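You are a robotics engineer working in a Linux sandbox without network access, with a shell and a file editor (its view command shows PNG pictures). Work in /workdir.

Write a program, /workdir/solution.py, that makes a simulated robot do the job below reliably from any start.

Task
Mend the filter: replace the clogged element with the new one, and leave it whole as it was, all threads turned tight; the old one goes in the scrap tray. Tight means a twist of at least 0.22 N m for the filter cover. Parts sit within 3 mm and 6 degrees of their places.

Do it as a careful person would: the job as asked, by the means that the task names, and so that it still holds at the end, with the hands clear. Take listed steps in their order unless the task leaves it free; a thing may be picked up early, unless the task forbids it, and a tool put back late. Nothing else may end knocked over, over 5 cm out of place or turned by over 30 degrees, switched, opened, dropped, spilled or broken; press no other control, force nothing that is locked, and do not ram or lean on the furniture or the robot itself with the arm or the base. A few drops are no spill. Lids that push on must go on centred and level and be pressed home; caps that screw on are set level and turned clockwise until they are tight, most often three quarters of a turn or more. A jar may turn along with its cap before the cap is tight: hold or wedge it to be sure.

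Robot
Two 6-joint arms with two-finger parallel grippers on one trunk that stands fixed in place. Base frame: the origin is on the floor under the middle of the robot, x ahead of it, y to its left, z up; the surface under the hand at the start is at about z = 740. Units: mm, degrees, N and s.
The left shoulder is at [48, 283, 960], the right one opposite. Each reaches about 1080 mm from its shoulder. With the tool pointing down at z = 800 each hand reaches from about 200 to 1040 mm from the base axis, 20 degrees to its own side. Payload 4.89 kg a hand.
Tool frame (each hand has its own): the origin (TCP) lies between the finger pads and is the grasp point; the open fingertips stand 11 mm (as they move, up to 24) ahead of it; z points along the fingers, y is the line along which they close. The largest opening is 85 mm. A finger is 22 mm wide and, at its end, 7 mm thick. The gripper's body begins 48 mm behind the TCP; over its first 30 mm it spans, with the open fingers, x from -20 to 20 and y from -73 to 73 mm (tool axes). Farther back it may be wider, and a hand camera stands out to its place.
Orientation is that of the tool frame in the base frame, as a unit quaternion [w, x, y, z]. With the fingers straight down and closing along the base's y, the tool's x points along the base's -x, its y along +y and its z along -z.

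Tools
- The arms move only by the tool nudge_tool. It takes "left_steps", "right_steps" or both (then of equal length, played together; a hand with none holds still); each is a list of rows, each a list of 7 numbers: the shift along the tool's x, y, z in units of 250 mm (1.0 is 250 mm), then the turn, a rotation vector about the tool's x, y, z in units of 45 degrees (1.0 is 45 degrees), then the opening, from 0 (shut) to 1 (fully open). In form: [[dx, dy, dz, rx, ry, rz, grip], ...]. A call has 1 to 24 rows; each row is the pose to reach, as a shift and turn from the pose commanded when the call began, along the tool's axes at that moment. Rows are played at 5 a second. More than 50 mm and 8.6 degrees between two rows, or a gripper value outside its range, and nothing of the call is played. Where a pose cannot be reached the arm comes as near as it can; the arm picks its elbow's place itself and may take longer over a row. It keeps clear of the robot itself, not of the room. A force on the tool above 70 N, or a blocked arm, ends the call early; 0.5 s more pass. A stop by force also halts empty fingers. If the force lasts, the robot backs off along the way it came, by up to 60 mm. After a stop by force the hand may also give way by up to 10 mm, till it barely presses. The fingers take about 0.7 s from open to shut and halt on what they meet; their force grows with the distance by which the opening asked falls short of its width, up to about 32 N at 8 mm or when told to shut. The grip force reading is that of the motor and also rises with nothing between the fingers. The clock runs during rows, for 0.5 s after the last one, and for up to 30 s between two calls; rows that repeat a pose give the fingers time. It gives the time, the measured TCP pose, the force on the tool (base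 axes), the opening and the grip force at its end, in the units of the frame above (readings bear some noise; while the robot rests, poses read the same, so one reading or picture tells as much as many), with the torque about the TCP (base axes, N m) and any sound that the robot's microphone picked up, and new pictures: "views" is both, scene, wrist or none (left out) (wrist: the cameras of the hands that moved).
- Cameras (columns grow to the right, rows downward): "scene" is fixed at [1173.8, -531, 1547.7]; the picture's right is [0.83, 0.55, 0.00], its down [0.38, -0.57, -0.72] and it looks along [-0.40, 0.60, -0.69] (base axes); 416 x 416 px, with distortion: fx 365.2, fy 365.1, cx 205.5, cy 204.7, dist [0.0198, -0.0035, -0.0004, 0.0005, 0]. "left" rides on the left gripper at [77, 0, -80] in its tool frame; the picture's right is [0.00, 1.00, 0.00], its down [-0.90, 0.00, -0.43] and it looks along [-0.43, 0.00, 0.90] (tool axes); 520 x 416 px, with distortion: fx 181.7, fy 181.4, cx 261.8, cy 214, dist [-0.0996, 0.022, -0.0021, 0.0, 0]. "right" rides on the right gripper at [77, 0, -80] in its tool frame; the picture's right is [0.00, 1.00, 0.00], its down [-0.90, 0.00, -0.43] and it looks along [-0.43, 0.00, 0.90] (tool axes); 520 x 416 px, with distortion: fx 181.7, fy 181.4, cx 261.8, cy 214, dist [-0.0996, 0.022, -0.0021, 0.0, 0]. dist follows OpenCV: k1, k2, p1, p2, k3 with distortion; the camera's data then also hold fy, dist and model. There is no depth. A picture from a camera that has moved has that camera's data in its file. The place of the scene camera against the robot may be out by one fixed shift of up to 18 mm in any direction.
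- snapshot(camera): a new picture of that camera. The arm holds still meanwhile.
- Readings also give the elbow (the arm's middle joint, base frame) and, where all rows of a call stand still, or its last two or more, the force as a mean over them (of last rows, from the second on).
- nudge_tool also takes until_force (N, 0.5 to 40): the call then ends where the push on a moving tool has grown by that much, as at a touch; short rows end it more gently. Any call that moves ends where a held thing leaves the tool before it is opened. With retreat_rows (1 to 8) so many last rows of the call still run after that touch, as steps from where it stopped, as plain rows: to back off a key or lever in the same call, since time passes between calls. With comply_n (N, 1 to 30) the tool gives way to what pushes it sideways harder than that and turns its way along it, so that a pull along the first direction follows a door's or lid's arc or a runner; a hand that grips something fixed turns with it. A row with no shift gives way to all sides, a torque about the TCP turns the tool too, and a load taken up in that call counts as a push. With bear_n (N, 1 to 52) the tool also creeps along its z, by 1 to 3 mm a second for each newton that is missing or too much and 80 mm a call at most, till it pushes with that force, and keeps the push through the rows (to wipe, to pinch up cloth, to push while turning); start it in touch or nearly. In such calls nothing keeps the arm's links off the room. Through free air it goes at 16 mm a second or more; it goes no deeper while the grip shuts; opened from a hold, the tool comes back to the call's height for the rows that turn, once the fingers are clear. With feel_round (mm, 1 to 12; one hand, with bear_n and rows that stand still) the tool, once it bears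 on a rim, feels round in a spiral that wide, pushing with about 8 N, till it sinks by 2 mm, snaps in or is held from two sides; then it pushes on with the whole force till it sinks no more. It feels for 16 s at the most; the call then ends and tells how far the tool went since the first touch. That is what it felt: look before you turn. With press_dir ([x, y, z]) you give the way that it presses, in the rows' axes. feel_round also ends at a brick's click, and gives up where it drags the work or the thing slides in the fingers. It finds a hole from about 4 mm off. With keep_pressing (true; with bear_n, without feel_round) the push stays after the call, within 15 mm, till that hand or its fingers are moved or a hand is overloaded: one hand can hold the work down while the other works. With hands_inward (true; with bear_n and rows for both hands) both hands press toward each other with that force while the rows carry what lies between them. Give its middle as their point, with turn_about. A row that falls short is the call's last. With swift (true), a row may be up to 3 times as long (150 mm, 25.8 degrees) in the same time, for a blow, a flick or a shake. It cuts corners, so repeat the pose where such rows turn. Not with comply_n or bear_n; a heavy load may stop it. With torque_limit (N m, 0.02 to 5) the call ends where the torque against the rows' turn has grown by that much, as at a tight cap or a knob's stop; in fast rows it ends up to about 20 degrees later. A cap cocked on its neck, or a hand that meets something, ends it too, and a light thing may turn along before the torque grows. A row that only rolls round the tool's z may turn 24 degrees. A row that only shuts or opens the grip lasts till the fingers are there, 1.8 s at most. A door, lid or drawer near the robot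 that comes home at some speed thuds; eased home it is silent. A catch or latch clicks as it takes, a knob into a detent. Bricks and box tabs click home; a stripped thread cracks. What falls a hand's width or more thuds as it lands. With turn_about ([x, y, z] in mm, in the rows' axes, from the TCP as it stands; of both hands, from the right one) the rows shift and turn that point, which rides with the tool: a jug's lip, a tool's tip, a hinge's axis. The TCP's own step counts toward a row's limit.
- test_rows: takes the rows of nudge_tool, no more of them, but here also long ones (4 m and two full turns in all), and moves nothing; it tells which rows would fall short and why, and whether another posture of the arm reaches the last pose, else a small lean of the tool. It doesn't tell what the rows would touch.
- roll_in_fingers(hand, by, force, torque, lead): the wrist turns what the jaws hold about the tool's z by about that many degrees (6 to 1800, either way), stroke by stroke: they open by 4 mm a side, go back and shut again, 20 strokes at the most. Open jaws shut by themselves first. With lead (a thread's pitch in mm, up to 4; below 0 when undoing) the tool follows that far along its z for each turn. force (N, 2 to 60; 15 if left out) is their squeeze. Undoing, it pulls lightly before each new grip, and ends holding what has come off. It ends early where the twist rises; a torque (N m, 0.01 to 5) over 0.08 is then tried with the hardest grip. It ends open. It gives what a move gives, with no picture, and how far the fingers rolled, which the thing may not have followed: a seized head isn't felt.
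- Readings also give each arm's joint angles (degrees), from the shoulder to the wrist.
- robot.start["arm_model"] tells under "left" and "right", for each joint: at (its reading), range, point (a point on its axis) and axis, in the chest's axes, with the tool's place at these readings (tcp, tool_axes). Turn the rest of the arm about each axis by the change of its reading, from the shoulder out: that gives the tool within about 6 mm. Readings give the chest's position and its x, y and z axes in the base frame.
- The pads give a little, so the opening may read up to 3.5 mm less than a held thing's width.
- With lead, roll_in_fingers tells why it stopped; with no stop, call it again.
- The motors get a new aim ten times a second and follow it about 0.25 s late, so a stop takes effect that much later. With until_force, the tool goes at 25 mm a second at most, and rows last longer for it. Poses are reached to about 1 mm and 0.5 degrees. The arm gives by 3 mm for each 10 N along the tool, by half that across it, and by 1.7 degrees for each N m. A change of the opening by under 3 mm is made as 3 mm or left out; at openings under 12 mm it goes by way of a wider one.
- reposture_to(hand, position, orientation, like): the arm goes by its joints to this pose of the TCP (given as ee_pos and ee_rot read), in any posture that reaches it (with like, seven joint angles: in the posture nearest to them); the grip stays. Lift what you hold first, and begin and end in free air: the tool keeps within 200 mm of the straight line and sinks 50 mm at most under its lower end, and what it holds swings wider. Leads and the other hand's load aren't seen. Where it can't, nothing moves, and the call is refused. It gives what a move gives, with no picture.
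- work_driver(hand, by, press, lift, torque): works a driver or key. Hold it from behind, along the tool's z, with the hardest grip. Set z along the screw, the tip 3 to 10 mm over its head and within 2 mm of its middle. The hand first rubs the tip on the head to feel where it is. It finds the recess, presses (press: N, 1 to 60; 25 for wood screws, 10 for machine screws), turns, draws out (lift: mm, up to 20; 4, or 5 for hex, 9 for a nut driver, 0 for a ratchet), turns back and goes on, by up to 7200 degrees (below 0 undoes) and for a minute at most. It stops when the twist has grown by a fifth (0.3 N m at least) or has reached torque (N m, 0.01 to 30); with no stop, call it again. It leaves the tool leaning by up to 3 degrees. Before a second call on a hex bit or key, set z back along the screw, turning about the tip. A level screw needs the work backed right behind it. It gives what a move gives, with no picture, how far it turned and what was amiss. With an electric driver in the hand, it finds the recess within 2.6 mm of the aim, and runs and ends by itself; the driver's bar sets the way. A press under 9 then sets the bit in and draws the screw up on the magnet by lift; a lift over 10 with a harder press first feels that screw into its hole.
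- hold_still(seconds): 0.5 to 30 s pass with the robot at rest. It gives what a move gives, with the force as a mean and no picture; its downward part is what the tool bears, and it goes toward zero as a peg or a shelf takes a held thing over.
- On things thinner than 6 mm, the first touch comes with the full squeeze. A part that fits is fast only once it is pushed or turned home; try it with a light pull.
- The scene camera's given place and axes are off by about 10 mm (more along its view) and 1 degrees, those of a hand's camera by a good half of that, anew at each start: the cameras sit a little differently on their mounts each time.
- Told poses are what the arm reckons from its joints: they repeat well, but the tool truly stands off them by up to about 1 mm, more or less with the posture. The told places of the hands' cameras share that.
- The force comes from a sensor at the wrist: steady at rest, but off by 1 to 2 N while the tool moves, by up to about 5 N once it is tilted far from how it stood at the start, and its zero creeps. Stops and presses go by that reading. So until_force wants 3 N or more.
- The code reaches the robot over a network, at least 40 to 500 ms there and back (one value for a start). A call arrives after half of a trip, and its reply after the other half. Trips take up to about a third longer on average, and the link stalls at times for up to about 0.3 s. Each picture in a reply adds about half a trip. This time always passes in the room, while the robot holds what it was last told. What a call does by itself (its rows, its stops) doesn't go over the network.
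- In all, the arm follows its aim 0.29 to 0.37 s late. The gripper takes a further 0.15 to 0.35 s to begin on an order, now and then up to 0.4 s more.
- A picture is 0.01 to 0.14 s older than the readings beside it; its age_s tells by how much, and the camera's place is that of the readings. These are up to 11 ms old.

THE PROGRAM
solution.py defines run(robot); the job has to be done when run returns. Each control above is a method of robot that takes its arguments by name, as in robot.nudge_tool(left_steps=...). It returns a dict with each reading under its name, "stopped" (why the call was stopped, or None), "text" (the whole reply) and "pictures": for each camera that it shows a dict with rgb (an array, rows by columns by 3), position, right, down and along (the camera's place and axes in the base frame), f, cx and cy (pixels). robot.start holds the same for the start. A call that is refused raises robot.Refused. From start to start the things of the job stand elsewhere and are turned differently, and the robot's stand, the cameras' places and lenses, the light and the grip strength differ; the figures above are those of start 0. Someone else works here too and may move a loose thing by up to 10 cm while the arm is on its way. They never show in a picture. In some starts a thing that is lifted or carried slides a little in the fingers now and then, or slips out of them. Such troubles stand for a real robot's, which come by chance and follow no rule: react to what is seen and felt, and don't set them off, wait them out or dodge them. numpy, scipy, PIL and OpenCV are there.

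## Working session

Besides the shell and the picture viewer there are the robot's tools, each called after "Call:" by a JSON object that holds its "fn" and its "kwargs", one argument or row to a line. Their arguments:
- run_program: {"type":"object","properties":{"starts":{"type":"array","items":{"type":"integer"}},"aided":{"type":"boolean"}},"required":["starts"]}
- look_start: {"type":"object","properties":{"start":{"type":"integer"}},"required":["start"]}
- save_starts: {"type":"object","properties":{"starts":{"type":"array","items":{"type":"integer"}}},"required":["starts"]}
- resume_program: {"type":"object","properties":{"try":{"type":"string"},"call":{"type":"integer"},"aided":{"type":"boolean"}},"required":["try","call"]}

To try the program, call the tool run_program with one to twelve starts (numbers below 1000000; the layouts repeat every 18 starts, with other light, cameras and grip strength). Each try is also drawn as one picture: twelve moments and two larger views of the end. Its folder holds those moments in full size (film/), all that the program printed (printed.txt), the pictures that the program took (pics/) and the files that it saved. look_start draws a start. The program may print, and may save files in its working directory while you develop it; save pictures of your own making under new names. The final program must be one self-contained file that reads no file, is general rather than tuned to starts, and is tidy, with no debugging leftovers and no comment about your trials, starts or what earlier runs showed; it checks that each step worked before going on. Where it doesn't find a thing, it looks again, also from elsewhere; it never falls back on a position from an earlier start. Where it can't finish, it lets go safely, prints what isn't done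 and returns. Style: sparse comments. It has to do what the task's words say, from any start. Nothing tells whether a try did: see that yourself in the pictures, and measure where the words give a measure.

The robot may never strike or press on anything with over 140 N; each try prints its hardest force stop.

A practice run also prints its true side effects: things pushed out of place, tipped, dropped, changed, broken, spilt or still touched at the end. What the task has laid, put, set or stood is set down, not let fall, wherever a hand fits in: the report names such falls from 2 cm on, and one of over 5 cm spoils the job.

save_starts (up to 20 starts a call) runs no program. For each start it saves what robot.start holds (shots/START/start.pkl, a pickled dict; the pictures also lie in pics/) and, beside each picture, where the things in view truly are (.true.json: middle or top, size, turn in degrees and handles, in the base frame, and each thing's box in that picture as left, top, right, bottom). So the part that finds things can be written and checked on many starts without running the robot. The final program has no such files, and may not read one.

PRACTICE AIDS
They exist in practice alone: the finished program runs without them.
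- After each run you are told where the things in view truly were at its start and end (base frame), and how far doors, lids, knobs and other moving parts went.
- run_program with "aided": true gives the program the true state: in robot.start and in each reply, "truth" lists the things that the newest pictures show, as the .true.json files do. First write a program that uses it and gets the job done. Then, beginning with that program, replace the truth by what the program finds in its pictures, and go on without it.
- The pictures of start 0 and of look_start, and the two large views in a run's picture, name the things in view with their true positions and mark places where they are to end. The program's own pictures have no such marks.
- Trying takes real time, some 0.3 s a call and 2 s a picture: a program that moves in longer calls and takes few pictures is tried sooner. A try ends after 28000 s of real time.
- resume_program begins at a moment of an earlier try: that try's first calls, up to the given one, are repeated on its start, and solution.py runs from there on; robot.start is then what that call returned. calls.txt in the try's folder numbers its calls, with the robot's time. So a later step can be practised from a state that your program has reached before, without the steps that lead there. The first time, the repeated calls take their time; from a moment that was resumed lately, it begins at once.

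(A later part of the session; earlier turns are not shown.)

```bash
cd /workdir && ls && ls dev dev/src runs && cat dev/src/00_head.py dev/src/10_parts.py
```

```text
dev
pics
runs
shots
solution.py
start0
dev:
aided.py
aided_run.py
drop_run.py
e1.py
e2.py
e3.py
e4.py
e5.py
e6.py
e7.py
lib0.py
mont.py
offline.py
rect.py
src
t_arm.py
t_plan.py
t_plan2.py

dev/src:
00_head.py
10_parts.py
20_arm.py
30_hand.py
40_plan.py
60_job.py

runs:
002_start4
003_start4
004_start4
005_start4
006_start4
007_start4
008_start4
009_start4
010_start0
010_start12
010_start13
010_start2
010_start4
010_start8
011_start0
012_start0
012_start3
012_start7
013_start1
013_start10
013_start13
013_start15
013_start17
013_start4
013_start6
013_start9
"""Replace the element of the return filter: cover, valve with spring and old element out; new element, valve, spring and cover in."""
import itertools

import cv2
import numpy as np
from scipy.optimize import least_squares
from scipy.spatial.transform import Rotation

TABLE = 740.0
UP = np.array([0.0, 0.0, 1.0])
SIDES = ('left', 'right')


class Failed(Exception):
    """The job cannot go on."""


class Bumped(Exception):
    """A move did not arrive."""


class Dropped(Exception):
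    """The held thing left the fingers."""


def wrap(deg):
    return (deg + 180.0) % 360.0 - 180.0


def heading(v):
    return np.degrees(np.arctan2(v[..., 1], v[..., 0]))


def direction(yaw, tilt=90.0):
    yaw, tilt = np.broadcast_arrays(np.radians(yaw), np.radians(tilt))
    return np.stack([np.cos(yaw) * np.sin(tilt), np.sin(yaw) * np.sin(tilt), np.cos(tilt)], -1)


def unit(v):
    return v / np.maximum(np.linalg.norm(v, axis=-1, keepdims=True), 1e-9)


def at(xy, z):
    return np.array([xy[0], xy[1], z], float)


def spin(yaw):
    return np.stack([direction(yaw), direction(yaw + 90.0), direction(yaw, 0.0)], -1)


def tool_axes(pose):
    """A pose is (x, y, z, yaw, lean): the jaws close level, and a positive lean points the fingers away from the camera."""
    yaw, lean = pose[..., 3], pose[..., 4]
    return np.stack([direction(yaw, 270.0 - lean), direction(yaw + 90.0), direction(yaw, 180.0 - lean)], -1)


def tip_reach(width):
    return np.sqrt(57.05 ** 2 - (width / 2 - 5.0) ** 2) - 32.5


# ---------------------------------------------------------------- the things

class Part:
    """A round part. Sections are (radius, from, to, material) along its axis, from its middle."""

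    def __init__(self, sections, width, grip, depth, seat, floor, mouth, rests):
        self.sections, self.width = sections, width
        self.grip, self.depth = grip, depth    # the point of its axis that is held, and how far the fingertips pass it
        self.seat = seat      # heights over the table in the whole filter: of its middle,
        self.floor = floor    # of what the fingers must keep over,
        self.mouth = mouth    # and of what its foot must clear on the way in and out
        self.rests = rests    # tilts at which it lies still
        self.half = max(s[2] for s in sections)
        self.radius = max(s[0] for s in sections)

    def height(self, tilt):
        cos, sin = np.cos(np.radians(tilt)), np.abs(np.sin(np.radians(tilt)))
        return np.max([r * sin - z * cos for r, a, b, _ in self.sections for z in (a, b)], axis=0)

    def outline(self):
        turn = np.arange(12) * 30.0
        return np.concatenate([r * direction(turn) + z * UP for r, a, b, _ in self.sections
                               for z in np.linspace(a, b, 2 + int((b - a) / 20))])


def element(pleats):
    return Part([(19.5, -40, -37, 'steel'), (19.0, -37, 37, pleats), (19.5, 37, 40, 'steel')], 39, 29, 11, 66, 84, 81.5, (0, 90))


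PARTS = {
    'cover': Part([(29.5, -37, 37, 'black')], 58, 14, 14, 108, 75, 138, (0, 90, 180)),
    'valve': Part([(7.0, -13, -5, 'blue'), (15.5, -5, 5, 'blue'), (6.0, 5, 13, 'brass')], 31, 0, 9, 111, 107.5, 106,
                  (0, 42, 90, 140, 180)),
    'spring': Part([(10.5, -11, 11, 'wire')], 21, 1, 7, 127, 118, 124, (0, 90)),
    'old element': element('sludge'),
    'new element': element('paper'),
}
PLATE = np.array([85.0, 60.0, 6.0])
TRAY = np.array([75.0, 55.0, 32.0])
TRAY_FLOOR = 4.0
LEAFLET = np.array([[0.0, 0.0], [134.0, 265.0], [193.0, 0.0]])    # its profile: back from its foot, and up
LEAFLET_HALF = 210.0


class Pose:
    def __init__(self, centre, axis=UP):
        self.centre, self.axis = np.array(centre, float), unit(np.array(axis, float))

    @property
    def tilt(self):
        return float(np.degrees(np.arccos(np.clip(self.axis[2], -1, 1))))


def frame_of(axis):
    side = unit(np.cross(axis, [0.13, 0.99, 0.05]))
    return np.stack([side, np.cross(axis, side), axis], -1)


def placed(place, points):
    """Points given against a place (x, y, yaw) on the table, in the base frame."""
    return np.asarray(points, float) @ spin(place[2]).T + at(place, TABLE)


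def against(place, points):
    return (points - at(place, TABLE)) @ spin(place[2])


def combined(*gaps):
    gaps = np.stack(gaps)
    return np.sqrt((np.maximum(gaps, 0) ** 2).sum(0)) + np.minimum(gaps.max(0), 0)


def box_gap(p, half_x, half_y, top):
    return combined(np.abs(p[..., 0]) - half_x, np.abs(p[..., 1]) - half_y, p[..., 2] - top)


class Room:
    """What is known to stand on the table."""

    def __init__(self):
        self.filter = self.tray = self.leaflet = None
        self.parts = {}

    def seat(self, name):
        return Pose(at(self.filter, TABLE + PARTS[name].seat))

    def holds(self, name):
        """Whether this part sits in its place in the filter."""
        pose = self.parts.get(name)
        return pose is not None and np.linalg.norm(pose.centre - self.seat(name).centre) < 3 and pose.tilt < 6

    def leaflet_gap(self, points):
        p = against(self.leaflet, points)
        flat, gaps, inside = p[..., 1:], [], True
        for a, b in zip(LEAFLET, np.roll(LEAFLET, -1, 0)):
            rel, edge = flat - a, b - a
            along = np.clip(rel @ edge / (edge @ edge), 0, 1)
            gaps.append(np.linalg.norm(rel - along[..., None] * edge, axis=-1))
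            inside = inside & (rel @ [edge[1], -edge[0]] > 0)
        return combined(np.where(inside, -1, 1) * np.min(gaps, 0), np.abs(p[..., 0]) - LEAFLET_HALF)

    def filter_gap(self, points):
        p = against(self.filter, points)
        radial = np.hypot(p[..., 0], p[..., 1])
        bolt = np.hypot(np.abs(p[..., 0]) - 72, np.abs(p[..., 1]) - 47)
        return np.min([box_gap(p, *PLATE), box_gap(p, 50, 34, 13), combined(bolt - 9, p[..., 2] - 13),
                       combined(radial - 30.5, p[..., 2] - 71), combined(radial - 25, p[..., 2] - 81.5),
                       combined(np.hypot(p[..., 0], p[..., 2] - 49) - 14, np.abs(p[..., 1] - 14) - 48)], 0)

    def tray_gap(self, points):
        p = against(self.tray, points)
        wall = np.abs(combined(np.abs(p[..., 0]) - TRAY[0] + 2, np.abs(p[..., 1]) - TRAY[1] + 2)) - 2
        return combined(wall, p[..., 2] - TRAY[2])

    def part_gap(self, name, points):
        rel = points - self.parts[name].centre
        along = rel @ self.parts[name].axis
        radial = np.sqrt(np.maximum((rel * rel).sum(-1) - along ** 2, 0))
        return np.min([combined(radial - r, a - along, along - b) for r, a, b, _ in PARTS[name].sections], 0)

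    def gap(self, points, skip=()):
        """Distance from points to the nearest thing, the table itself aside."""
        gaps = [self.part_gap(name, points) for name in self.parts if name not in skip]
        for name, gap in (('filter', self.filter_gap), ('tray', self.tray_gap)):
            if getattr(self, name) is not None and name not in skip:
                gaps.append(gap(points))
        if self.leaflet is not None:
            gaps.append(self.leaflet_gap(points) - 4)
        return np.min(gaps, 0)
```

```bash
cd /workdir && cat dev/src/20_arm.py dev/src/30_hand.py
```

```text
# ---------------------------------------------------------------- reach and clearance

class Arm:
    """Closed-form kinematics of one arm, elbow up."""

    def __init__(self, start, side):
        model = start['arm_model'][side]
        point = np.array(model['point']) + start['chest position']
        across = np.array(model['axis'][1])
        self.base, self.range = point[0], np.array(model['range'])[[0, 1, 3, 4, 5, 6]]
        self.sign = 1.0 if side == 'right' else -1.0
        span = lambda i, j: np.linalg.norm(np.cross(point[j] - point[i], across))
        offset = lambda i: abs((point[i] - point[0]) @ across)
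        self.upper, self.fore = span(1, 3), span(3, 4)
        self.shifts = offset(1), offset(4), offset(5)
        tcp = np.array(model['tcp']) + start['chest position']
        self.wrist = (tcp - point[5]) @ np.array(model['axis'][5]) * -self.sign
        self.tool = abs((tcp - point[5]) @ np.array(model['axis'][6]))

    def solve(self, poses):
        """Joint angles, whether they are within reach, and the arm's corner points."""
        axes = tool_axes(poses)
        x, z = axes[..., 0], axes[..., 2]
        last = poses[:, :3] - self.tool * z
        rel = last - self.base
        swing = heading(rel) - self.sign * np.degrees(np.arcsin(np.clip(self.shifts[2] / np.hypot(rel[:, 0], rel[:, 1]), 0, 1)))
        out, inward = direction(swing), direction(swing + 90.0 * self.sign)
        link = unit(np.cross(z, inward)) * self.sign
        middle = last - self.wrist * link
        r, h = ((middle - self.base) * out).sum(1), middle[:, 2] - self.base[2]
        cosine = (r * r + h * h - self.upper ** 2 - self.fore ** 2) / (2 * self.upper * self.fore)
        bend = np.arccos(np.clip(cosine, -1, 1))
        lift = np.degrees(np.arctan2(r, h) - np.arctan2(self.fore * np.sin(bend), self.upper + self.fore * np.cos(bend)))
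        pitch = np.degrees(np.arctan2((link * out).sum(1), link[:, 2]))
        tilt = np.degrees(np.arccos(np.clip((z * inward).sum(1), -1, 1)))
        roll = np.degrees(np.arctan2((np.cross(x, link) * z).sum(1), -(x * link).sum(1))) * self.sign
        joints = np.stack([swing * self.sign, lift, np.degrees(bend), lift + np.degrees(bend) - pitch + 90.0, tilt, roll], 1)
        ok = ((joints > self.range[:, 0] + 4) & (joints < self.range[:, 1] - 4)).all(1)
        ok &= (joints[:, 2] > 14) & (np.abs(tilt - 90) < 65) & (r > 200)
        elbow = self.base + self.upper * direction(swing, lift)
        corners = [self.base + self.shifts[0] * inward, elbow + self.shifts[0] * inward, elbow + self.shifts[1] * inward,
                   middle - (self.shifts[2] - self.shifts[1]) * inward, middle, last, poses[:, :3] - 110.0 * z]
        return joints, ok, corners

    @staticmethod
    def balls(corners):
        points, radii = [], []
        for a, b, count, radius in zip(corners, corners[1:], (12, 4, 16, 5, 4, 5), (54, 60, 41, 44, 44, 42)):
            points.append(a[:, None] + np.linspace(0, 1, count)[:, None] * (b - a)[:, None])
            radii += [radius] * count
        return np.concatenate(points, 1), np.array(radii, float)


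def gripper_balls(width):
    tip, balls = tip_reach(width), []
    for side in (-1, 1):
        balls += [(x, side * (width / 2 + 3.5), tip - 3.5 - back, 3.5) for x in (-7.5, 0, 7.5) for back in (0, 10, 20, 30)]
        balls += [(0, side * (width / 2 + 13), tip - 46, 13), (0, side * max(45, width / 2 + 13), -64, 19), (0, side * 22, -72, 22)]
    balls += [(0, 0, -72, 22), (82, 0, -91, 27), (50, 0, -110, 18)]
    balls = np.array(balls, float)
    return balls[:, :3], balls[:, 3]


def clearance(arm, room, poses, width, load=(), skip=()):
    """For each pose: the room left round the arm and camera, and round the fingers and their load. Negative if out of reach."""
    poses = np.atleast_2d(poses)
    _, ok, corners = arm.solve(poses)
    arm_room, hand_room = np.full(len(poses), -99.0), np.full(len(poses), -99.0)
    if not ok.any():
        return arm_room, hand_room
    links, link_radii = arm.balls([c[ok] for c in corners])
    gaps = np.minimum(room.gap(links), links[..., 2] - TABLE)
    # Behind the leaflet's foot stand things that are not looked at: the links keep over them.
    behind = against(room.leaflet, links)[..., 1] > -20
    gaps = (np.where(behind, np.minimum(gaps, links[..., 2] - TABLE - 112), gaps) - link_radii).min(1)
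    points, radii = gripper_balls(width)
    count = len(points)
    for name, pose in load:
        skin = PARTS[name].outline() @ frame_of(pose.axis).T + pose.centre
        points, radii = np.vstack([points, skin]), np.concatenate([radii, np.zeros(len(skin))])
    world = np.einsum('nij,kj->nki', tool_axes(poses[ok]), points) + poses[ok, None, :3]
    near = room.gap(world, skip) - radii
    bulky = np.flatnonzero(radii[:count] > 15)
    arm_room[ok] = np.minimum(gaps, np.minimum(near[:, bulky], world[:, bulky, 2] - TABLE - radii[bulky]).min(1) + 3)
    hand_room[ok] = near.min(1)
    return arm_room, hand_room


def densify(corners, step, turn=8.0):
    poses = [corners[0]]
    for a, b in zip(corners, corners[1:]):
        count = int(np.ceil(max(np.linalg.norm((b - a)[:3]) / step, np.linalg.norm((b - a)[3:]) / turn, 1e-6)))
        poses += list(a + (b - a) * np.linspace(0, 1, count + 1)[1:, None])
    return np.array(poses)


def raised(pose, by):
    return pose + np.array([0, 0, by, 0, 0])


def route(arm, room, start, goal, width, load=()):
    """Corners of a short way with room to spare, or None."""
    def length(way):
        steps = np.diff(way, axis=0)
        return np.linalg.norm(steps[:, :3], axis=1).sum() + 0.5 * np.abs(steps[:, 3:]).sum() + 20 * len(way)

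    low = max(start[2], goal[2])
    ways = [[start, goal]]
    for height in [low] + list(np.arange(low + 15, 1130, 20)):
        over_start, over_goal = raised(start, height - start[2]), raised(goal, height - goal[2])
        ways += [[start, over_start, goal], [start, over_goal, goal], [start, over_start, over_goal, goal]]
    rng = np.random.default_rng(0)
    for _ in range(500):
        vias = [start + (goal - start) * share + rng.normal(size=5) * [70, 70, 50, 10, 0] * rng.uniform(0.3, 1.6)
                for share in np.sort(rng.uniform(-0.1, 1.1, rng.integers(1, 3)))]
        for via in vias:
            via[2] = max(via[2], min(start[2], goal[2])) + rng.uniform(0, 60)
            via[4] *= rng.integers(0, 2)
        ways.append([start, *vias, goal])
    ends = np.array(clearance(arm, room, np.array([start, goal]), width, load))
    ways = sorted((np.array(way) for way in ways), key=length)
    for margins in ((22, 14), (10, 6)):
        for way in ways:
            poses = densify(way, 12.0, 6.0)
            joints, ok, _ = arm.solve(poses)
            if not ok[1:].all() or np.abs(np.diff(joints, axis=0)).max() > 40:
                continue
            # Near a tight end the margin only has to grow from what it is there.
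            away = np.linalg.norm(poses[:, None, :3] - [start[:3], goal[:3]], axis=2)
            need = np.minimum(np.array(margins)[:, None], (ends[:, None, :] - 0.5 + 0.15 * away).min(2))
            if (np.array(clearance(arm, room, poses, width, load)) >= need)[:, 1:].all():
                return way
    return None


# ---------------------------------------------------------------- moving a hand

class Hand:
    def __init__(self, job, side):
        self.job, self.side = job, side
        self.arm = Arm(job.robot.start, side)
        self.opening = 85.0
        self.load = []
        self.home = np.array([470.0, -470.0 * self.arm.sign, 1120.0, 0.0, 0.0])

    def read(self, key):
        return np.array(self.job.reply[self.side + '_' + key], float)

    @property
    def axes(self):
        return Rotation.from_quat(np.roll(self.read('ee_rot'), -1)).as_matrix()

    @property
    def pose(self):
        axes, joints = self.axes, self.read('joint angles')
        yaw, about = heading(axes[:, 1]) - 90.0, self.arm.sign * (joints[0] - joints[6])
        lean = np.degrees(np.arctan2(axes[:, 2] @ direction(yaw), -axes[2, 2]))
        return np.array([*self.read('ee_pos'), about + wrap(yaw - about), lean])

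    @property
    def width(self):
        return float(self.read('width'))

    def facing(self, point):
        """The yaw that puts the wrist's roll in the middle of its range."""
        rel = np.asarray(point)[..., :2] - self.arm.base[:2]
        return heading(rel) - self.arm.sign * np.degrees(np.arcsin(self.arm.shifts[2] / np.linalg.norm(rel, axis=-1)))

    def play(self, rows, **options):
        """Rows of (shift in mm, turn in degrees). Tells whether a touch or a twist ended them."""
        steps = [[float(v) for v in (*np.divide(row[:3], 250), *np.divide(row[3:], 45), self.opening / 85)] for row in rows]
        try:
            self.job.reply = self.job.robot.nudge_tool(**{self.side + '_steps': steps}, **options)
        except self.job.robot.Refused as error:
            raise Failed(f'a move was refused ({error})')
        stop = self.job.reply['stopped'] or ''
        if self.load and ('left the tool' in stop or self.opening == 0 and self.width < PARTS[self.load[0][0]].width - 6):
            raise Dropped()
        if stop and 'asked' not in stop and 'left the tool' not in stop:
            raise Bumped(stop)
        return bool(stop)

    def follow(self, corners, step=40.0, **options):
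        poses, last = [], self.pose
        for corner in corners:
            poses += [last] * bool(poses) + list(densify([last, corner], step)[1:])
            last = corner
        while poses:
            batch, poses = np.array(poses[:21]), poses[21:]
            axes = self.axes
            turns = Rotation.from_matrix(axes.T @ tool_axes(batch)).as_rotvec(degrees=True)
            if self.play(np.hstack([(batch[:, :3] - self.read('ee_pos')) @ axes, turns]), **options):
                return True
        return False

    def settle(self, pose):
        for _ in range(3):
            miss = np.abs(self.pose - pose)
            if np.hypot(*miss[:2]) < 0.4 and miss[2] < 0.7 and miss[3:].max() < 0.4:
                return
            self.follow([pose])

    def go(self, goal):
        """To a pose, round whatever is in the way."""
        way = route(self.arm, self.job.room, self.pose, goal, self.width if self.load else self.opening, self.load)
        if way is None:
            raise Bumped(f'no free way for the {self.side} hand')
        self.follow(way[1:], 22.0 if self.load else 40.0)
        if np.abs(self.pose - goal).max() > 5:
            raise Bumped(f'the {self.side} hand fell short')

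    def rise(self, by):
        self.follow([raised(np.append(self.pose[:4], round(self.pose[4])), by)], 15.0)

    def grip(self, opening):
        self.opening = opening
        if opening > 0:
            self.load = []
        self.play([np.zeros(6)])
        for _ in range(3):
            if (self.width > opening - 4) if opening else self.read('grasp_force') > 12:
                break
            self.play([np.zeros(6)] * 2)

    def roll(self, angle, advance=0.0, step=8.0, **options):
        count = int(np.ceil(abs(angle) / step))
        return self.play(np.linspace(0, 1, count + 1)[1:, None] * [0, 0, advance, 0, 0, angle], **options)

    def feel(self):
        """Force and torque, averaged at rest."""
        self.job.reply = self.job.robot.hold_still(seconds=0.5)
        return self.read('mean force'), self.read('ft_torque')

    def in_hand(self, pose):
        flat = np.array([1.0, 0.0, 1.0])
        return Pose((pose.centre - self.read('ee_pos')) @ self.axes * flat, pose.axis @ self.axes * flat)

    def in_room(self, pose):
        return Pose(self.axes @ pose.centre + self.read('ee_pos'), self.axes @ pose.axis)
```

```bash
cd /workdir && cat dev/src/40_plan.py dev/src/60_job.py
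```

```text
# ---------------------------------------------------------------- choosing grips

LEANS = np.array([0, 10, -10, 20, -20, 30, -30, 35, -40, -50, -55, -60], float)
ROLLS = np.arange(-165.0, 166.0, 15.0)


class Goals:
    """Where a part may be set down: rows of (x, y, cost), on a ground, at a tilt, and perhaps with its axis heading one way."""

    def __init__(self, spots, ground=TABLE, tilt=0.0, headings=None, floor=None, lift=12.0):
        self.spots, self.ground, self.tilt, self.headings = np.reshape(spots, (-1, 3)), ground, tilt, headings
        self.floor, self.lift = ground + 2 if floor is None else floor, lift


class Move:
    def __init__(self, cost, hand, pick, hover, lift, opening, place, goals):
        self.cost, self.hand, self.opening, self.goals = cost, hand, opening, goals
        self.pick, self.hover, self.lift, self.place = pick, hover, lift, place


def holding(held, centres, yaws, lean):
    """Poses of the hand that put the middle of a held part at these centres."""
    poses = np.column_stack([centres, yaws, np.full(len(yaws), lean)])
    poses[:, :3] -= tool_axes(poses) @ held.centre
    return poses


def grasp(part, tilt, lean, ends):
    """The part as it lies in the hand. Its tilt counts toward the hand's yaw; ends are (room under its middle, tilt, lean)."""
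    angle = np.radians(-tilt - lean)
    axis, along = np.array([np.sin(angle), 0.0, -np.cos(angle)]), part.grip * np.cos(angle)
    depth = min([part.depth] + [(under + along * np.cos(np.radians(t)) - 11 * abs(np.sin(np.radians(l)))) / np.cos(np.radians(l))
                                for under, t, l in ends])
    return Pose((tip_reach(part.width) - depth) * UP - along * axis, axis) if depth > -1.5 else None


def comfort(hand, room, poses, height, width, load=(), skip=()):
    """Cost of the upright stretch over each pose: infinite where something is in the way."""
    rooms = np.full((2, len(poses)), 1e3)
    for share in (0.0, 1.0, 0.5):
        alive = (rooms[0] > 6) & (rooms[1] > 0.7)
        if alive.any():
            rooms[:, alive] = np.minimum(rooms[:, alive], clearance(hand.arm, room, raised(poses[alive], share * height), width, load, skip))
    cost = 4 * np.maximum(0, 30 - rooms[0]) + 4 * np.maximum(0, 14 - rooms[1]) + 0.15 * np.abs(poses[:, 3] - hand.facing(poses))
    return np.where((rooms[0] > 6) & (rooms[1] > 0.7), cost, np.inf)


def plan_move(room, name, pose, goals, hands, leans=LEANS, seated=False, riders=()):
    """The easiest way for one hand to take a part and set it on one of the goals, or None."""
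    part, best = PARTS[name], None
    plumb = min(pose.tilt, 180 - pose.tilt) < 4
    fixed = ('filter',) + tuple(n for n in room.parts if room.holds(n))
    skip = (name, *riders)
    under = pose.centre[2] - TABLE - part.floor if seated else part.height(pose.tilt) - 2
    foot = pose.centre[2] - part.height(pose.tilt)
    top = pose.centre[2] + part.height(180 - pose.tilt) + 14 * len(riders)
    lift = TABLE + part.mouth + 5 - foot if seated else 10.0
    middle = goals.ground + part.height(goals.tilt)
    for lean, hand, sign in itertools.product(leans, hands, (1,) if pose.tilt < 4 else (1, -1)):
        tilt = sign * (180.0 * round(pose.tilt / 180) if plumb else pose.tilt)
        for end_tilt in {goals.tilt, -goals.tilt}:
            end_lean = lean + tilt - end_tilt
            cost = 1.5 * (abs(lean) + abs(end_lean)) + 2 * (max(0, lean - 25) + max(0, end_lean - 25)) + 15 * hands.index(hand)
            if not LEANS.min() - 3 <= end_lean <= LEANS.max() + 3 or best and cost > best.cost:
                continue
            held = grasp(part, tilt, lean, [(under, tilt, lean), (middle - goals.floor, end_tilt, end_lean)])
            if held is None:
                continue
            ahead = hand.facing(pose.centre)
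            yaws = ahead + ROLLS if plumb else np.array([ahead + wrap(heading(sign * pose.axis) - ahead)])
            picks = holding(held, np.tile(pose.centre, (len(yaws), 1)), yaws, lean)
            lowest = picks[0, 2] - tip_reach(part.width) * np.cos(np.radians(lean)) - 11 * abs(np.sin(np.radians(lean)))
            hover = max(top + 14 - lowest, lift)
            for opening in (min(85.0, part.width + 26.0), part.width + 12.0):
                pick_cost = comfort(hand, room, picks, hover, opening, skip=skip + (fixed if seated else ())) + 30 * (opening < part.width + 20)
                if np.isfinite(pick_cost).any():
                    break
            else:
                continue
            spots = goals.spots
            if goals.headings is None:
                spots = np.repeat(spots, len(ROLLS[1::2]), 0)
                end_yaws = hand.facing(spots) + np.tile(ROLLS[1::2], len(goals.spots))
            else:
                end_yaws = hand.facing(spots) + wrap(goals.headings + 180 * (end_tilt < 0) - hand.facing(spots))
            places = holding(held, np.column_stack([spots[:, :2], np.full(len(spots), middle)]), end_yaws, end_lean)
            into_filter = goals.ground > TABLE + 20
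            place_cost = spots[:, 2] + comfort(hand, room, places, max(goals.lift, 45.0), min(85.0, part.width + 18.0),
                                               [(name, held)], skip + (fixed if into_filter else ()))
            total = cost + pick_cost[:, None] + place_cost + 0.2 * np.abs(picks[:, None, 3] - places[:, 3])
            i, j = np.unravel_index(np.argmin(total), total.shape)
            if np.isfinite(total[i, j]) and (best is None or total[i, j] < best.cost):
                best = Move(total[i, j], hand, picks[i], hover, lift, opening, places[j], goals)
                best.held, best.spot = held, spots[j]
    return best


# ---------------------------------------------------------------- the job

PITCH = 2.0
TIGHT = 0.36
STACK = ('old element', 'new element', 'valve', 'spring', 'cover')


class Job(Eyes):
    def __init__(self, robot):
        self.robot, self.reply = robot, robot.start
        self.room = Room()
        self.hands = [Hand(self, side) for side in SIDES]
        self.main = None
        self.flats = 0.0
        self.loose = self.tight = False
        Eyes.__init__(self)

    def other(self, hand):
        return self.hands[1 - self.hands.index(hand)]

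    def use(self, hand):
        idle = self.other(hand)
        if np.abs(idle.pose - idle.home).max() > 20:
            idle.go(idle.home)
        return hand

    def in_tray(self, name):
        p = against(self.room.tray, self.room.parts[name].centre)
        return bool((np.abs(p[:2]) < TRAY[:2] - 15).all() and p[2] < TRAY_FLOOR + PARTS[name].half + 4)

    def on_filter(self, name):
        centre = self.room.parts[name].centre
        return np.linalg.norm(centre[:2] - self.room.filter[:2]) < 25 and centre[2] > TABLE + 55

    def riders(self, name):
        valve, spring = self.room.parts.get('valve'), self.room.parts.get('spring')
        riding = name == 'valve' and spring is not None and valve.tilt < 20 and np.linalg.norm(spring.centre - valve.centre - 16 * valve.axis) < 5
        return ('spring',) if riding else ()

    # ---- carrying

    def free_spots(self, name, near, pitch=30.0):
        """Bare places on the table in front of the leaflet, as rows of (x, y, cost), nearest first."""
        offsets = np.arange(-540.0, 541.0, pitch)
        points = np.array([at(self.room.filter[:2] + [a, b], TABLE + 5) for a in offsets for b in offsets])
        points = points[against(self.room.leaflet, points)[:, 1] < -40]
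        skip = (name, *self.riders(name))
        gap = self.room.gap(points, skip) - PARTS[name].radius
        others = [np.linalg.norm(points - p.centre, axis=1) for n, p in self.room.parts.items() if n not in skip]
        cost = 0.5 * np.linalg.norm(points[:, :2] - near[:2], axis=1) + 2 * np.maximum(0, 45 - gap) + np.maximum(0, 120 - np.min(others, 0))
        keep = (gap > 18) & self.bare(points, skip)
        spots = np.column_stack([points[:, :2], cost])[keep]
        return spots[np.argsort(spots[:, 2])]

    def ready_spots(self, name, spots):
        """Those spots from which the main hand can take the standing part with its fingers straight down."""
        part = PARTS[name]
        held = grasp(part, 0.0, 0.0, [(part.seat - part.floor, 0.0, 0.0)])
        spots = spots[np.linalg.norm(spots[:, :2] - self.main.arm.base[:2], axis=1) < self.main.arm.upper + self.main.arm.fore + 80][:60]
        centres = np.column_stack([spots[:, :2], np.full(len(spots), TABLE + part.half)])
        cost = np.min([comfort(self.main, self.room, holding(held, centres, self.main.facing(centres) + roll, 0.0), 50.0,
                               min(85.0, part.width + 26.0), skip=(name, *self.riders(name))) for roll in (-90, -45, 0, 45, 90)], 0)
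        return (spots + np.outer(cost, [0, 0, 1]))[np.isfinite(cost)] if np.isfinite(cost).any() else spots[:0]

    def plan(self, name, goals, hands=None, leans=LEANS, pose=None):
        if not len(goals.spots):
            return None
        riders = self.riders(name)
        seated = pose is None and self.on_filter(name) and self.room.parts[name].tilt < 12
        return plan_move(self.room, name, pose or self.room.parts[name], goals, hands or [self.main, self.other(self.main)],
                         leans[np.abs(leans) <= 20] if riders else leans, seated, riders)

    def take(self, name, planner):
        """Go over a part, look at it again, grip it and lift it. Gives the move, or None if it has to be planned anew."""
        for _ in range(4):
            move = planner()
            if move is None:
                return None
            hand = self.use(move.hand)
            if abs(hand.opening - move.opening) > 3:
                hand.grip(move.opening)
            hand.go(raised(move.pick, move.hover))
            before = self.room.parts[name]
            pose = self.inspect(hand, name)
            if pose is None:
                return None
            if np.linalg.norm(pose.centre - before.centre) < 6 and pose.axis @ before.axis > 0.99:
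                break
        else:
            return None
        riders = self.riders(name)
        yaw = move.pick[3]
        if 4 < pose.tilt < 176:
            yaw += wrap(heading(pose.axis) - heading(before.axis))
        pick = holding(move.held, pose.centre[None], [yaw], move.pick[4])[0]
        hand.settle(raised(pick, move.hover))
        if hand.follow([pick], 5.0, until_force=7):
            raise Bumped(f'a finger met something on the way down to the {name}')
        hand.settle(pick)
        hand.grip(0)
        if abs(hand.width - PARTS[name].width) > 4.5:
            raise Bumped(f'the fingers shut to {hand.width} mm on the {name}')
        hand.load = [(name, hand.in_hand(pose))]
        hand.load += [(n, Pose(hand.load[0][1].centre + 16 * hand.load[0][1].axis, hand.load[0][1].axis)) for n in riders]
        self.note_grip(hand)
        for n, _ in hand.load:
            del self.room.parts[n]
        if move.lift > 12 and hand.follow([raised(pick, 8.0)], 2.0, until_force=15):
            raise Bumped(f'the {name} is stuck')
        hand.follow([raised(pick, move.lift)], 12.0)
        return move

    def release(self, hand, rise):
        load = [(name, hand.in_room(pose)) for name, pose in hand.load]
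        hand.grip(min(85.0, PARTS[load[0][0]].width + 18.0))
        self.room.parts.update(load)
        hand.rise(rise)

    def set_down(self, name, move):
        hand, goals = move.hand, move.goals
        hand.go(raised(move.place, goals.lift))
        if not hand.follow([raised(move.place, -12.0)], 2.5, until_force=3.5):
            raise Bumped(f'nothing under the {name}')
        if hand.pose[2] > move.place[2] + goals.lift - 1.5 and goals.lift > 20:
            raise Bumped(f'something under the {name}')
        self.release(hand, move.hover)
        self.inspect(hand, name)

    def shift(self, name, planner):
        move = self.take(name, planner)
        if move:
            self.set_down(name, move)
        return move

    def way_up(self, name, spots, pose, steps):
        """The first of at most so many moves that leave a part standing."""
        part = PARTS[name]
        if steps == 1:
            return self.plan(name, Goals(spots[::max(1, len(spots) // 24)]), pose=pose)
        now = pose or self.room.parts[name]
        roomy = spots[self.room.gap(np.column_stack([spots[:, :2], np.full(len(spots), TABLE + 5)]), (name,)) > 75]
        for tilt in [t for t in part.rests[1:] if -100 < t - now.tilt < 25]:
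            for spot, way in itertools.product(roomy[::max(1, len(roomy) // 14)], np.arange(0.0, 360.0 if tilt < 180 else 1.0, 45.0)):
                there = Pose(at(spot, TABLE + part.height(tilt)), direction(way, tilt))
                move = self.plan(name, Goals(spot, tilt=tilt, headings=np.array([way])), pose=pose)
                if move and self.way_up(name, spots, there, steps - 1):
                    return move
        return None

    def bring_near(self, name):
        """One move toward having the part stand within easy reach of the main hand."""
        def planner():
            pose = self.room.parts[name]
            move = self.plan(name, Goals(self.ready_spots(name, self.free_spots(name, self.room.filter))[:30]))
            spots = self.free_spots(name, pose.centre)[:200]
            if pose.tilt < 20:
                return move or self.plan(name, Goals(self.ready_spots(name, spots)))
            for steps in (1, 2, 3):
                move = move or self.way_up(name, spots, None, steps)
            return move

        if not self.shift(name, planner) and name in self.room.parts:
            raise Bumped(f'no way to take the {name}')

    def scrap(self):
        name = 'old element'

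        def planner():
            offsets = np.array([(a, b, 0) for a in (-30, -15, 0, 15, 30) for b in (-12, 0, 12)], float)
            spots = np.column_stack([placed(self.room.tray, offsets)[:, :2], 2 * np.linalg.norm(offsets, axis=1)])
            if self.room.parts[name].tilt < 45 or self.room.parts[name].tilt > 135:
                return self.plan(name, Goals(spots, TABLE + TRAY_FLOOR, 180.0 * (self.room.parts[name].tilt > 90), lift=36.0))
            spots = np.repeat(spots[4:11:3], 2, 0)
            return self.plan(name, Goals(spots, TABLE + TRAY_FLOOR, 90.0, self.room.tray[2] + np.tile([0.0, 180.0], 3), lift=36.0))

        move = self.take(name, planner)
        if move is None:
            if name in self.room.parts:
                self.bring_near(name)
            return
        before = self.room.tray.copy()
        move.hand.go(raised(move.place, move.goals.lift))
        self.find_tray(move.hand)
        move.place[:2] += placed(self.room.tray, against(before, at(move.spot, TABLE)))[:2] - move.spot[:2]
        self.set_down(name, move)

    # ---- putting back

    def install(self, name):
        part, hand = PARTS[name], self.main
        goals = Goals([[*self.room.filter[:2], 0]], TABLE + part.seat - part.half, floor=TABLE + part.floor,
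                      lift=part.mouth + 5 - part.seat + part.half)
        move = self.take(name, lambda: self.plan(name, goals, [hand], np.zeros(1)) if self.room.parts[name].tilt < 4 else None)
        if move is None:
            if name in self.room.parts:
                self.bring_near(name)
            return
        hand.go(raised(move.place, goals.lift))
        seat = self.room.seat(name).centre + 6.0 * UP * (name == 'cover')
        for offset in (0, 0, 1.5, -1.5, 3, -3):
            self.check_grip(hand)
            held = hand.load[0][1]
            lean = -np.degrees(np.arctan2(held.axis[0], -held.axis[2]))
            pose = holding(held, (seat + offset * direction(move.place[3]))[None], move.place[3:4], lean)[0]
            over = raised(pose, part.mouth + 4 + TABLE - seat[2] + part.half)
            hand.follow([over], 5.0)
            hand.settle(over)
            hand.follow([raised(pose, -5.0)], 3.0, until_force=3.5)
            left = hand.pose[2] - pose[2]
            print(name, 'left', left)
            if left < 2.5:
                break
            hand.follow([over], 5.0)
        else:
            raise Bumped(f'the {name} does not go in')
        if name == 'cover':
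            self.start_thread(hand)
        else:
            self.release(hand, move.hover)
            self.inspect(hand, name)

    # ---- the thread

    def grip_cover(self, height, roll):
        """Grip the cover on the filter across two flats, with the wrist rolled about so far. Gives the twist read before."""
        hand = self.use(self.main)
        yaw = hand.facing(self.room.filter) + roll
        yaw += (self.flats - yaw + 15) % 30 - 15
        pose = np.array([*self.room.filter[:2], TABLE + PARTS['cover'].seat + height + tip_reach(58), yaw, 0.0])
        if hand.opening < 85:
            hand.grip(85.0)
        if np.linalg.norm(hand.pose[:3] - pose[:3]) > 10:
            hand.go(raised(pose, 42.0))
            if hand.follow([pose], 5.0, until_force=7):
                raise Bumped('a finger met the cover')
        elif abs(hand.pose[3] - yaw) > 2:
            hand.roll(hand.pose[3] - yaw, step=23.0)
        hand.settle(pose)
        rest = hand.feel()
        hand.grip(0)
        if abs(hand.width - 58.5) > 4:
            raise Bumped(f'the fingers shut to {hand.width} mm on the cover')
        return rest

    def turn_cover(self, angle, **options):
        """Clockwise by this angle, following the thread. Gives the angle made and whether the twist ended it."""
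        hand, start, stopped = self.main, self.main.pose[3], False
        for share in np.diff(np.linspace(0, angle, 1 + int(np.ceil(abs(angle) / 190)))):
            stopped = stopped or hand.roll(share, share / 360 * PITCH, **options)
        self.flats += hand.pose[3] - start
        return start - hand.pose[3], stopped

    def comes_free(self, rest):
        hand, before = self.main, self.main.pose[2]
        hand.play([[0, 0, -z, 0, 0, 0] for z in (1, 2, 3, 3, 3)])
        free = hand.pose[2] - before > 2 and hand.feel()[0][2] - rest[0][2] > -3
        hand.play([[0, 0, z, 0, 0, 0] for z in (1, 2, 3)])
        return free

    def unscrew(self):
        turned = 0.0
        for _ in range(10):
            rest = self.grip_cover(min(turned / 360 * PITCH, 6.0), -135.0)
            turned -= self.turn_cover(-270.0)[0]
            if self.comes_free(rest):
                self.main.grip(85.0)
                self.room.parts['cover'] = Pose(self.room.seat('cover').centre + 6 * UP)
                self.loose = True
                return
        raise Failed('the cover does not come off')

    def start_thread(self, hand):
        hand.load = []
        self.room.parts['cover'] = Pose(self.room.seat('cover').centre + 6 * UP)
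        self.flats = hand.pose[3]
        turned = 0.0
        for _ in range(8):
            rest = self.grip_cover(max(6.0 - turned / 360 * PITCH, 0.0), 135.0)
            if turned == 0:
                hand.play([[0, 0, 0.8, 0, 0, 0], [0, 0, 1.5, 0, 0, 0]])
            angle, stopped = self.turn_cover(270.0, torque_limit=0.2)
            turned += angle
            if stopped:
                break
        for _ in range(14):
            hand.roll(2.5)
            twist = hand.feel()[1][2] - rest[1][2]
            if twist > TIGHT:
                break
        hand.grip(85.0)
        hand.rise(45.0)
        self.room.parts['cover'] = self.room.seat('cover')
        self.tight = True

    # ---- the order of work

    def step(self):
        """Do the next thing. Gives False when nothing is left."""
        parts = self.room.parts
        lost = [name for name in STACK if name not in parts]
        if lost:
            self.search(lost)
        elif not self.loose:
            self.unscrew()
        elif not self.in_tray('old element'):
            above = [name for name in ('cover', 'valve', 'spring') if self.on_filter(name)]
            self.bring_near(above[0]) if above else self.scrap()
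        elif not self.tight:
            self.install(next((name for name in STACK[1:-1] if not self.room.holds(name)), 'cover'))
        else:
            return False
        return True

    def mend(self):
        self.survey()
        for _ in range(40):
            try:
                if not self.step():
                    break
            except Dropped:
                hand = next(hand for hand in self.hands if hand.load)
                print('dropped', hand.load[0][0])
                hand.load = []
                return
        for hand in self.hands:
            hand.go(hand.home)
```

```bash
cd /workdir && cat dev/aided.py dev/aided_run.py dev/drop_run.py dev/rect.py dev/mont.py dev/offline.py
```

```text
import pickle
np.set_printoptions(precision=1, suppress=True, linewidth=160)
TRUE = {'cover': 'filter cover', 'valve': 'bypass valve', 'spring': 'hold-down spring', 'old element': 'clogged element', 'new element': 'new element'}
LOG = []
class Eyes:
    def __init__(self): self.T = {t['name']: t for t in self.robot.start['truth']}
    def snap(self, cam, tag, hand=None):
        r = self.robot.snapshot(camera=cam)
        T = {t['name']: t for t in r['truth']}
        self.T.update(T)
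        LOG.append(dict(tag=tag, cam=cam, pic=r['pictures'][cam], truth=T, reply={k: v for k, v in self.reply.items() if k not in ('pictures', 'truth', 'text')},
                        load=[(n, p.centre, p.axis) for n, p in hand.load] if hand else []))
        return T
    def survey(self):
        T, r = self.T, self.room
        r.filter = np.array([*T['filter cover']['centre'][:2], 90.])
        t = T['scrap tray']; r.tray = np.array([*t.get('centre', t.get('top'))[:2], t['yaw']])
        t = T['leaflet']; r.leaflet = np.array([*(np.array(t['centre']) - 96.5 * direction(t['yaw'] + 90.))[:2], t['yaw']])
        r.parts['new element'] = Pose(T['new element']['centre'])
        for n in ('cover', 'valve', 'spring', 'old element'): r.parts[n] = r.seat(n)
        self.main = min(self.hands, key=lambda h: np.linalg.norm(h.arm.base[:2] - r.filter[:2]))
        for h in self.hands: h.follow([np.array([*h.pose[:2], 1110, 0, 0])])
        for h in (self.other(self.main), self.main):
            self.use(h)
            def reach(p):
                while not h.arm.solve(p[None])[1][0] or clearance(h.arm, r, p, 85)[0][0] < 10: p = p + [*(10 * unit(h.arm.base[:2] - p[:2])), 0, 0, 0]
                return p
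            h.go(reach(np.array([r.filter[0] - 60, r.filter[1] - 130 * h.arm.sign, 1070, 0, 0]))); self.snap(h.side, 'over')
            for roll in ((-120, 120, 0) if h is self.main else (-60, 30)):
                p = reach(np.array([*r.filter[:2], 915, h.facing(r.filter) + roll, 0]))
                h.go(p); self.snap(h.side, 'calib')
    def inspect(self, hand, name):
        T = self.snap(hand.side, 'see:' + name, hand)
        for n in [name] + ['spring'] * (name == 'valve'):
            if TRUE[n] in T: self.room.parts[n] = Pose(T[TRUE[n]]['centre'])
        return self.room.parts[name]
    def note_grip(self, hand): self.snap(hand.side, 'held:' + hand.load[0][0], hand)
    def check_grip(self, hand):
        T = self.snap(hand.side, 'carried:' + hand.load[0][0], hand); t = T[TRUE[hand.load[0][0]]]
        print('carried', hand.in_hand(Pose(t['centre'])).centre - hand.load[0][1].centre, t['tilt'])
    def find_tray(self, hand): self.snap(hand.side, 'tray', hand)
    def bare(self, points, skip): return (np.abs(points[:, 1] - self.room.filter[1]) < 450) & (points[:, 0] < self.room.filter[0] + 170)


def run(robot):
    job = Job(robot)
    try:
        job.mend()
        job.snap('scene', 'end')
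    finally:
        pickle.dump(dict(start={k: v for k, v in robot.start.items()}, log=LOG), open('log.pkl', 'wb'))


def run(robot):
    job = Job(robot)
    rng = np.random.default_rng(int(abs(robot.start['left_ee_pos'][0]) * 10))
    try:
        job.survey(); job.unscrew()
        room = job.room
        for name in ('cover', 'valve', 'old element', 'new element'):
            try:
                move = job.take(name, lambda: job.plan(name, Goals(job.free_spots(name, room.filter)[:40])))
                if move is None: continue
                h = move.hand
                for _ in range(50):
                    p = np.array([*(room.filter[:2] + rng.uniform([-70, -150], [60, 250])), move.pick[2] * 0 + 890 + 50 * (name == 'cover'), move.pick[3] + rng.uniform(-60, 60), rng.uniform(-25, 20)])
                    if np.linalg.norm(p[:2] - room.filter[:2]) > 75 and min(clearance(h.arm, room, p, 85, h.load))[0] > 15: break
                h.go(p); h.grip(85.0); h.rise(25); job.feel = h.feel()
            except Dropped:
                for h in job.hands: h.load = []; h.grip(85.0)
                print('slipped', name)
        for h in job.hands:
            job.use(h)
            for dx, dy, z, yaw in [(-30, 330, 1020, 0), (0, 120, 1000, -30), (0, 120, 1000, 60), (-20, 0, 950, 0)]:
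                p = np.array([room.filter[0] + dx, room.filter[1] - dy * h.arm.sign, z, -yaw * h.arm.sign, 0])
                while clearance(h.arm, room, p, 85)[0][0] < 10 and p[0] > 500: p = p + [*(10 * unit(h.arm.base[:2] - p[:2])), 0, 0, 3]
                try: h.go(p); job.snap(h.side, 'scan')
                except Bumped as e: print(e)
        job.hands[1].go(job.hands[1].home); job.snap('scene', 'end')
        for n, tn in TRUE.items():
            t = job.T[tn]; c = np.array(t['centre']); print(n, c, t['yaw'], t['tilt'])
            h = job.use(min(job.hands, key=lambda h: np.linalg.norm(h.arm.base[:2] - c[:2])))
            for roll in (-40, 60):
                p = np.array([*c[:2], 880, h.facing(c) + roll, 0])
                while min(clearance(h.arm, room, p, 85))[0] < 15 and p[2] < 1100: p = p + [*(10 * unit(h.arm.base[:2] - p[:2])), 5, 0, 0]
                try: h.go(p); job.snap(h.side, 'near:' + n)
                except Bumped as e: print(e)
    finally:
        pickle.dump(dict(start={k: v for k, v in robot.start.items()}, log=LOG), open('log.pkl', 'wb'))
import pickle,numpy as np,cv2
def proj(p,P):
    R=np.array([p['right'],p['down'],p['along']]); c=(P-p['position'])@R.T
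    x,y=c[...,0]/c[...,2],c[...,1]/c[...,2]; k1,k2,p1,p2,k3=p['dist']; r2=x*x+y*y; g=1+k1*r2+k2*r2*r2
    return np.stack([p['f']*(x*g+2*p1*x*y+p2*(r2+2*x*x))+p['cx'],p['fy']*(y*g+p1*(r2+2*y*y)+2*p2*x*y)+p['cy']],-1)
def rect(p,c,u,v,hw,hh,s,grid=10):
    a,b=np.meshgrid(np.arange(-hw,hw,1/s),np.arange(-hh,hh,1/s))
    uv=proj(p,np.array(c)+a[...,None]*u+b[...,None]*v).astype(np.float32)
    im=cv2.remap(p['rgb'],uv[...,0],uv[...,1],cv2.INTER_CUBIC)
    for gx in np.arange(-(hw//grid)*grid,hw,grid):
        for gy in np.arange(-(hh//grid)*grid,hh,grid):
            cv2.circle(im,(int((gx+hw)*s),int((gy+hh)*s)),2 if gx==0 or gy==0 else 1,(0,255,0),-1)
    return im
if __name__=='__main__':
    L=lambda f:pickle.load(open(f,'rb'))['pic']
    X,Y,Z=np.eye(3)
    a=rect(L('runs/007_start4/a8.pkl'),[770,60,746],Y,X,90,75,4)
    b=rect(L('runs/004_start4/a4.pkl'),[770,60,815],X,-Z,90,75,4)
    cv2.imwrite('pics/m.png',np.hstack([a,b])[:,:,::-1])
import sys
from PIL import Image
# usage: mont.py out cols scale file[:l,t,r,b] ...
out,cols,sc=sys.argv[1],int(sys.argv[2]),float(sys.argv[3])
ims=[]
for a in sys.argv[4:]:
    f,*b=a.split(':'); im=Image.open(f).convert('RGB')
    if b: im=im.crop(tuple(int(v) for v in b[0].split(',')))
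    ims.append(im.resize((int(im.width*sc),int(im.height*sc)),Image.LANCZOS))
w=max(i.width for i in ims);h=max(i.height for i in ims)
W=Image.new('RGB',(w*cols,h*((len(ims)+cols-1)//cols)))
for k,i in enumerate(ims): W.paste(i,(w*(k%cols),h*(k//cols)))
W.save(out)
import pickle,json,glob,time
def truth(i):
    T={}
    for c in ['scene','left','right']:
        for t in json.load(open(f'/workdir/shots/{i}/pics/000_{c}.true.json'))['things']: T[t['name']]=t
    return T
def true_room(T):
    r=Room(); r.filter=np.array([*T['filter cover']['centre'][:2],90.])
    t=T['scrap tray']; r.tray=np.array([*t.get('centre',t.get('top'))[:2],t['yaw']])
    t=T['leaflet']; r.leaflet=np.array([*(np.array(t['centre'])-96.5*direction(t['yaw']+90.))[:2],t['yaw']])
    r.parts['new element']=Pose(T['new element']['centre']); r.parts['cover']=r.seat('cover')
    return r
```

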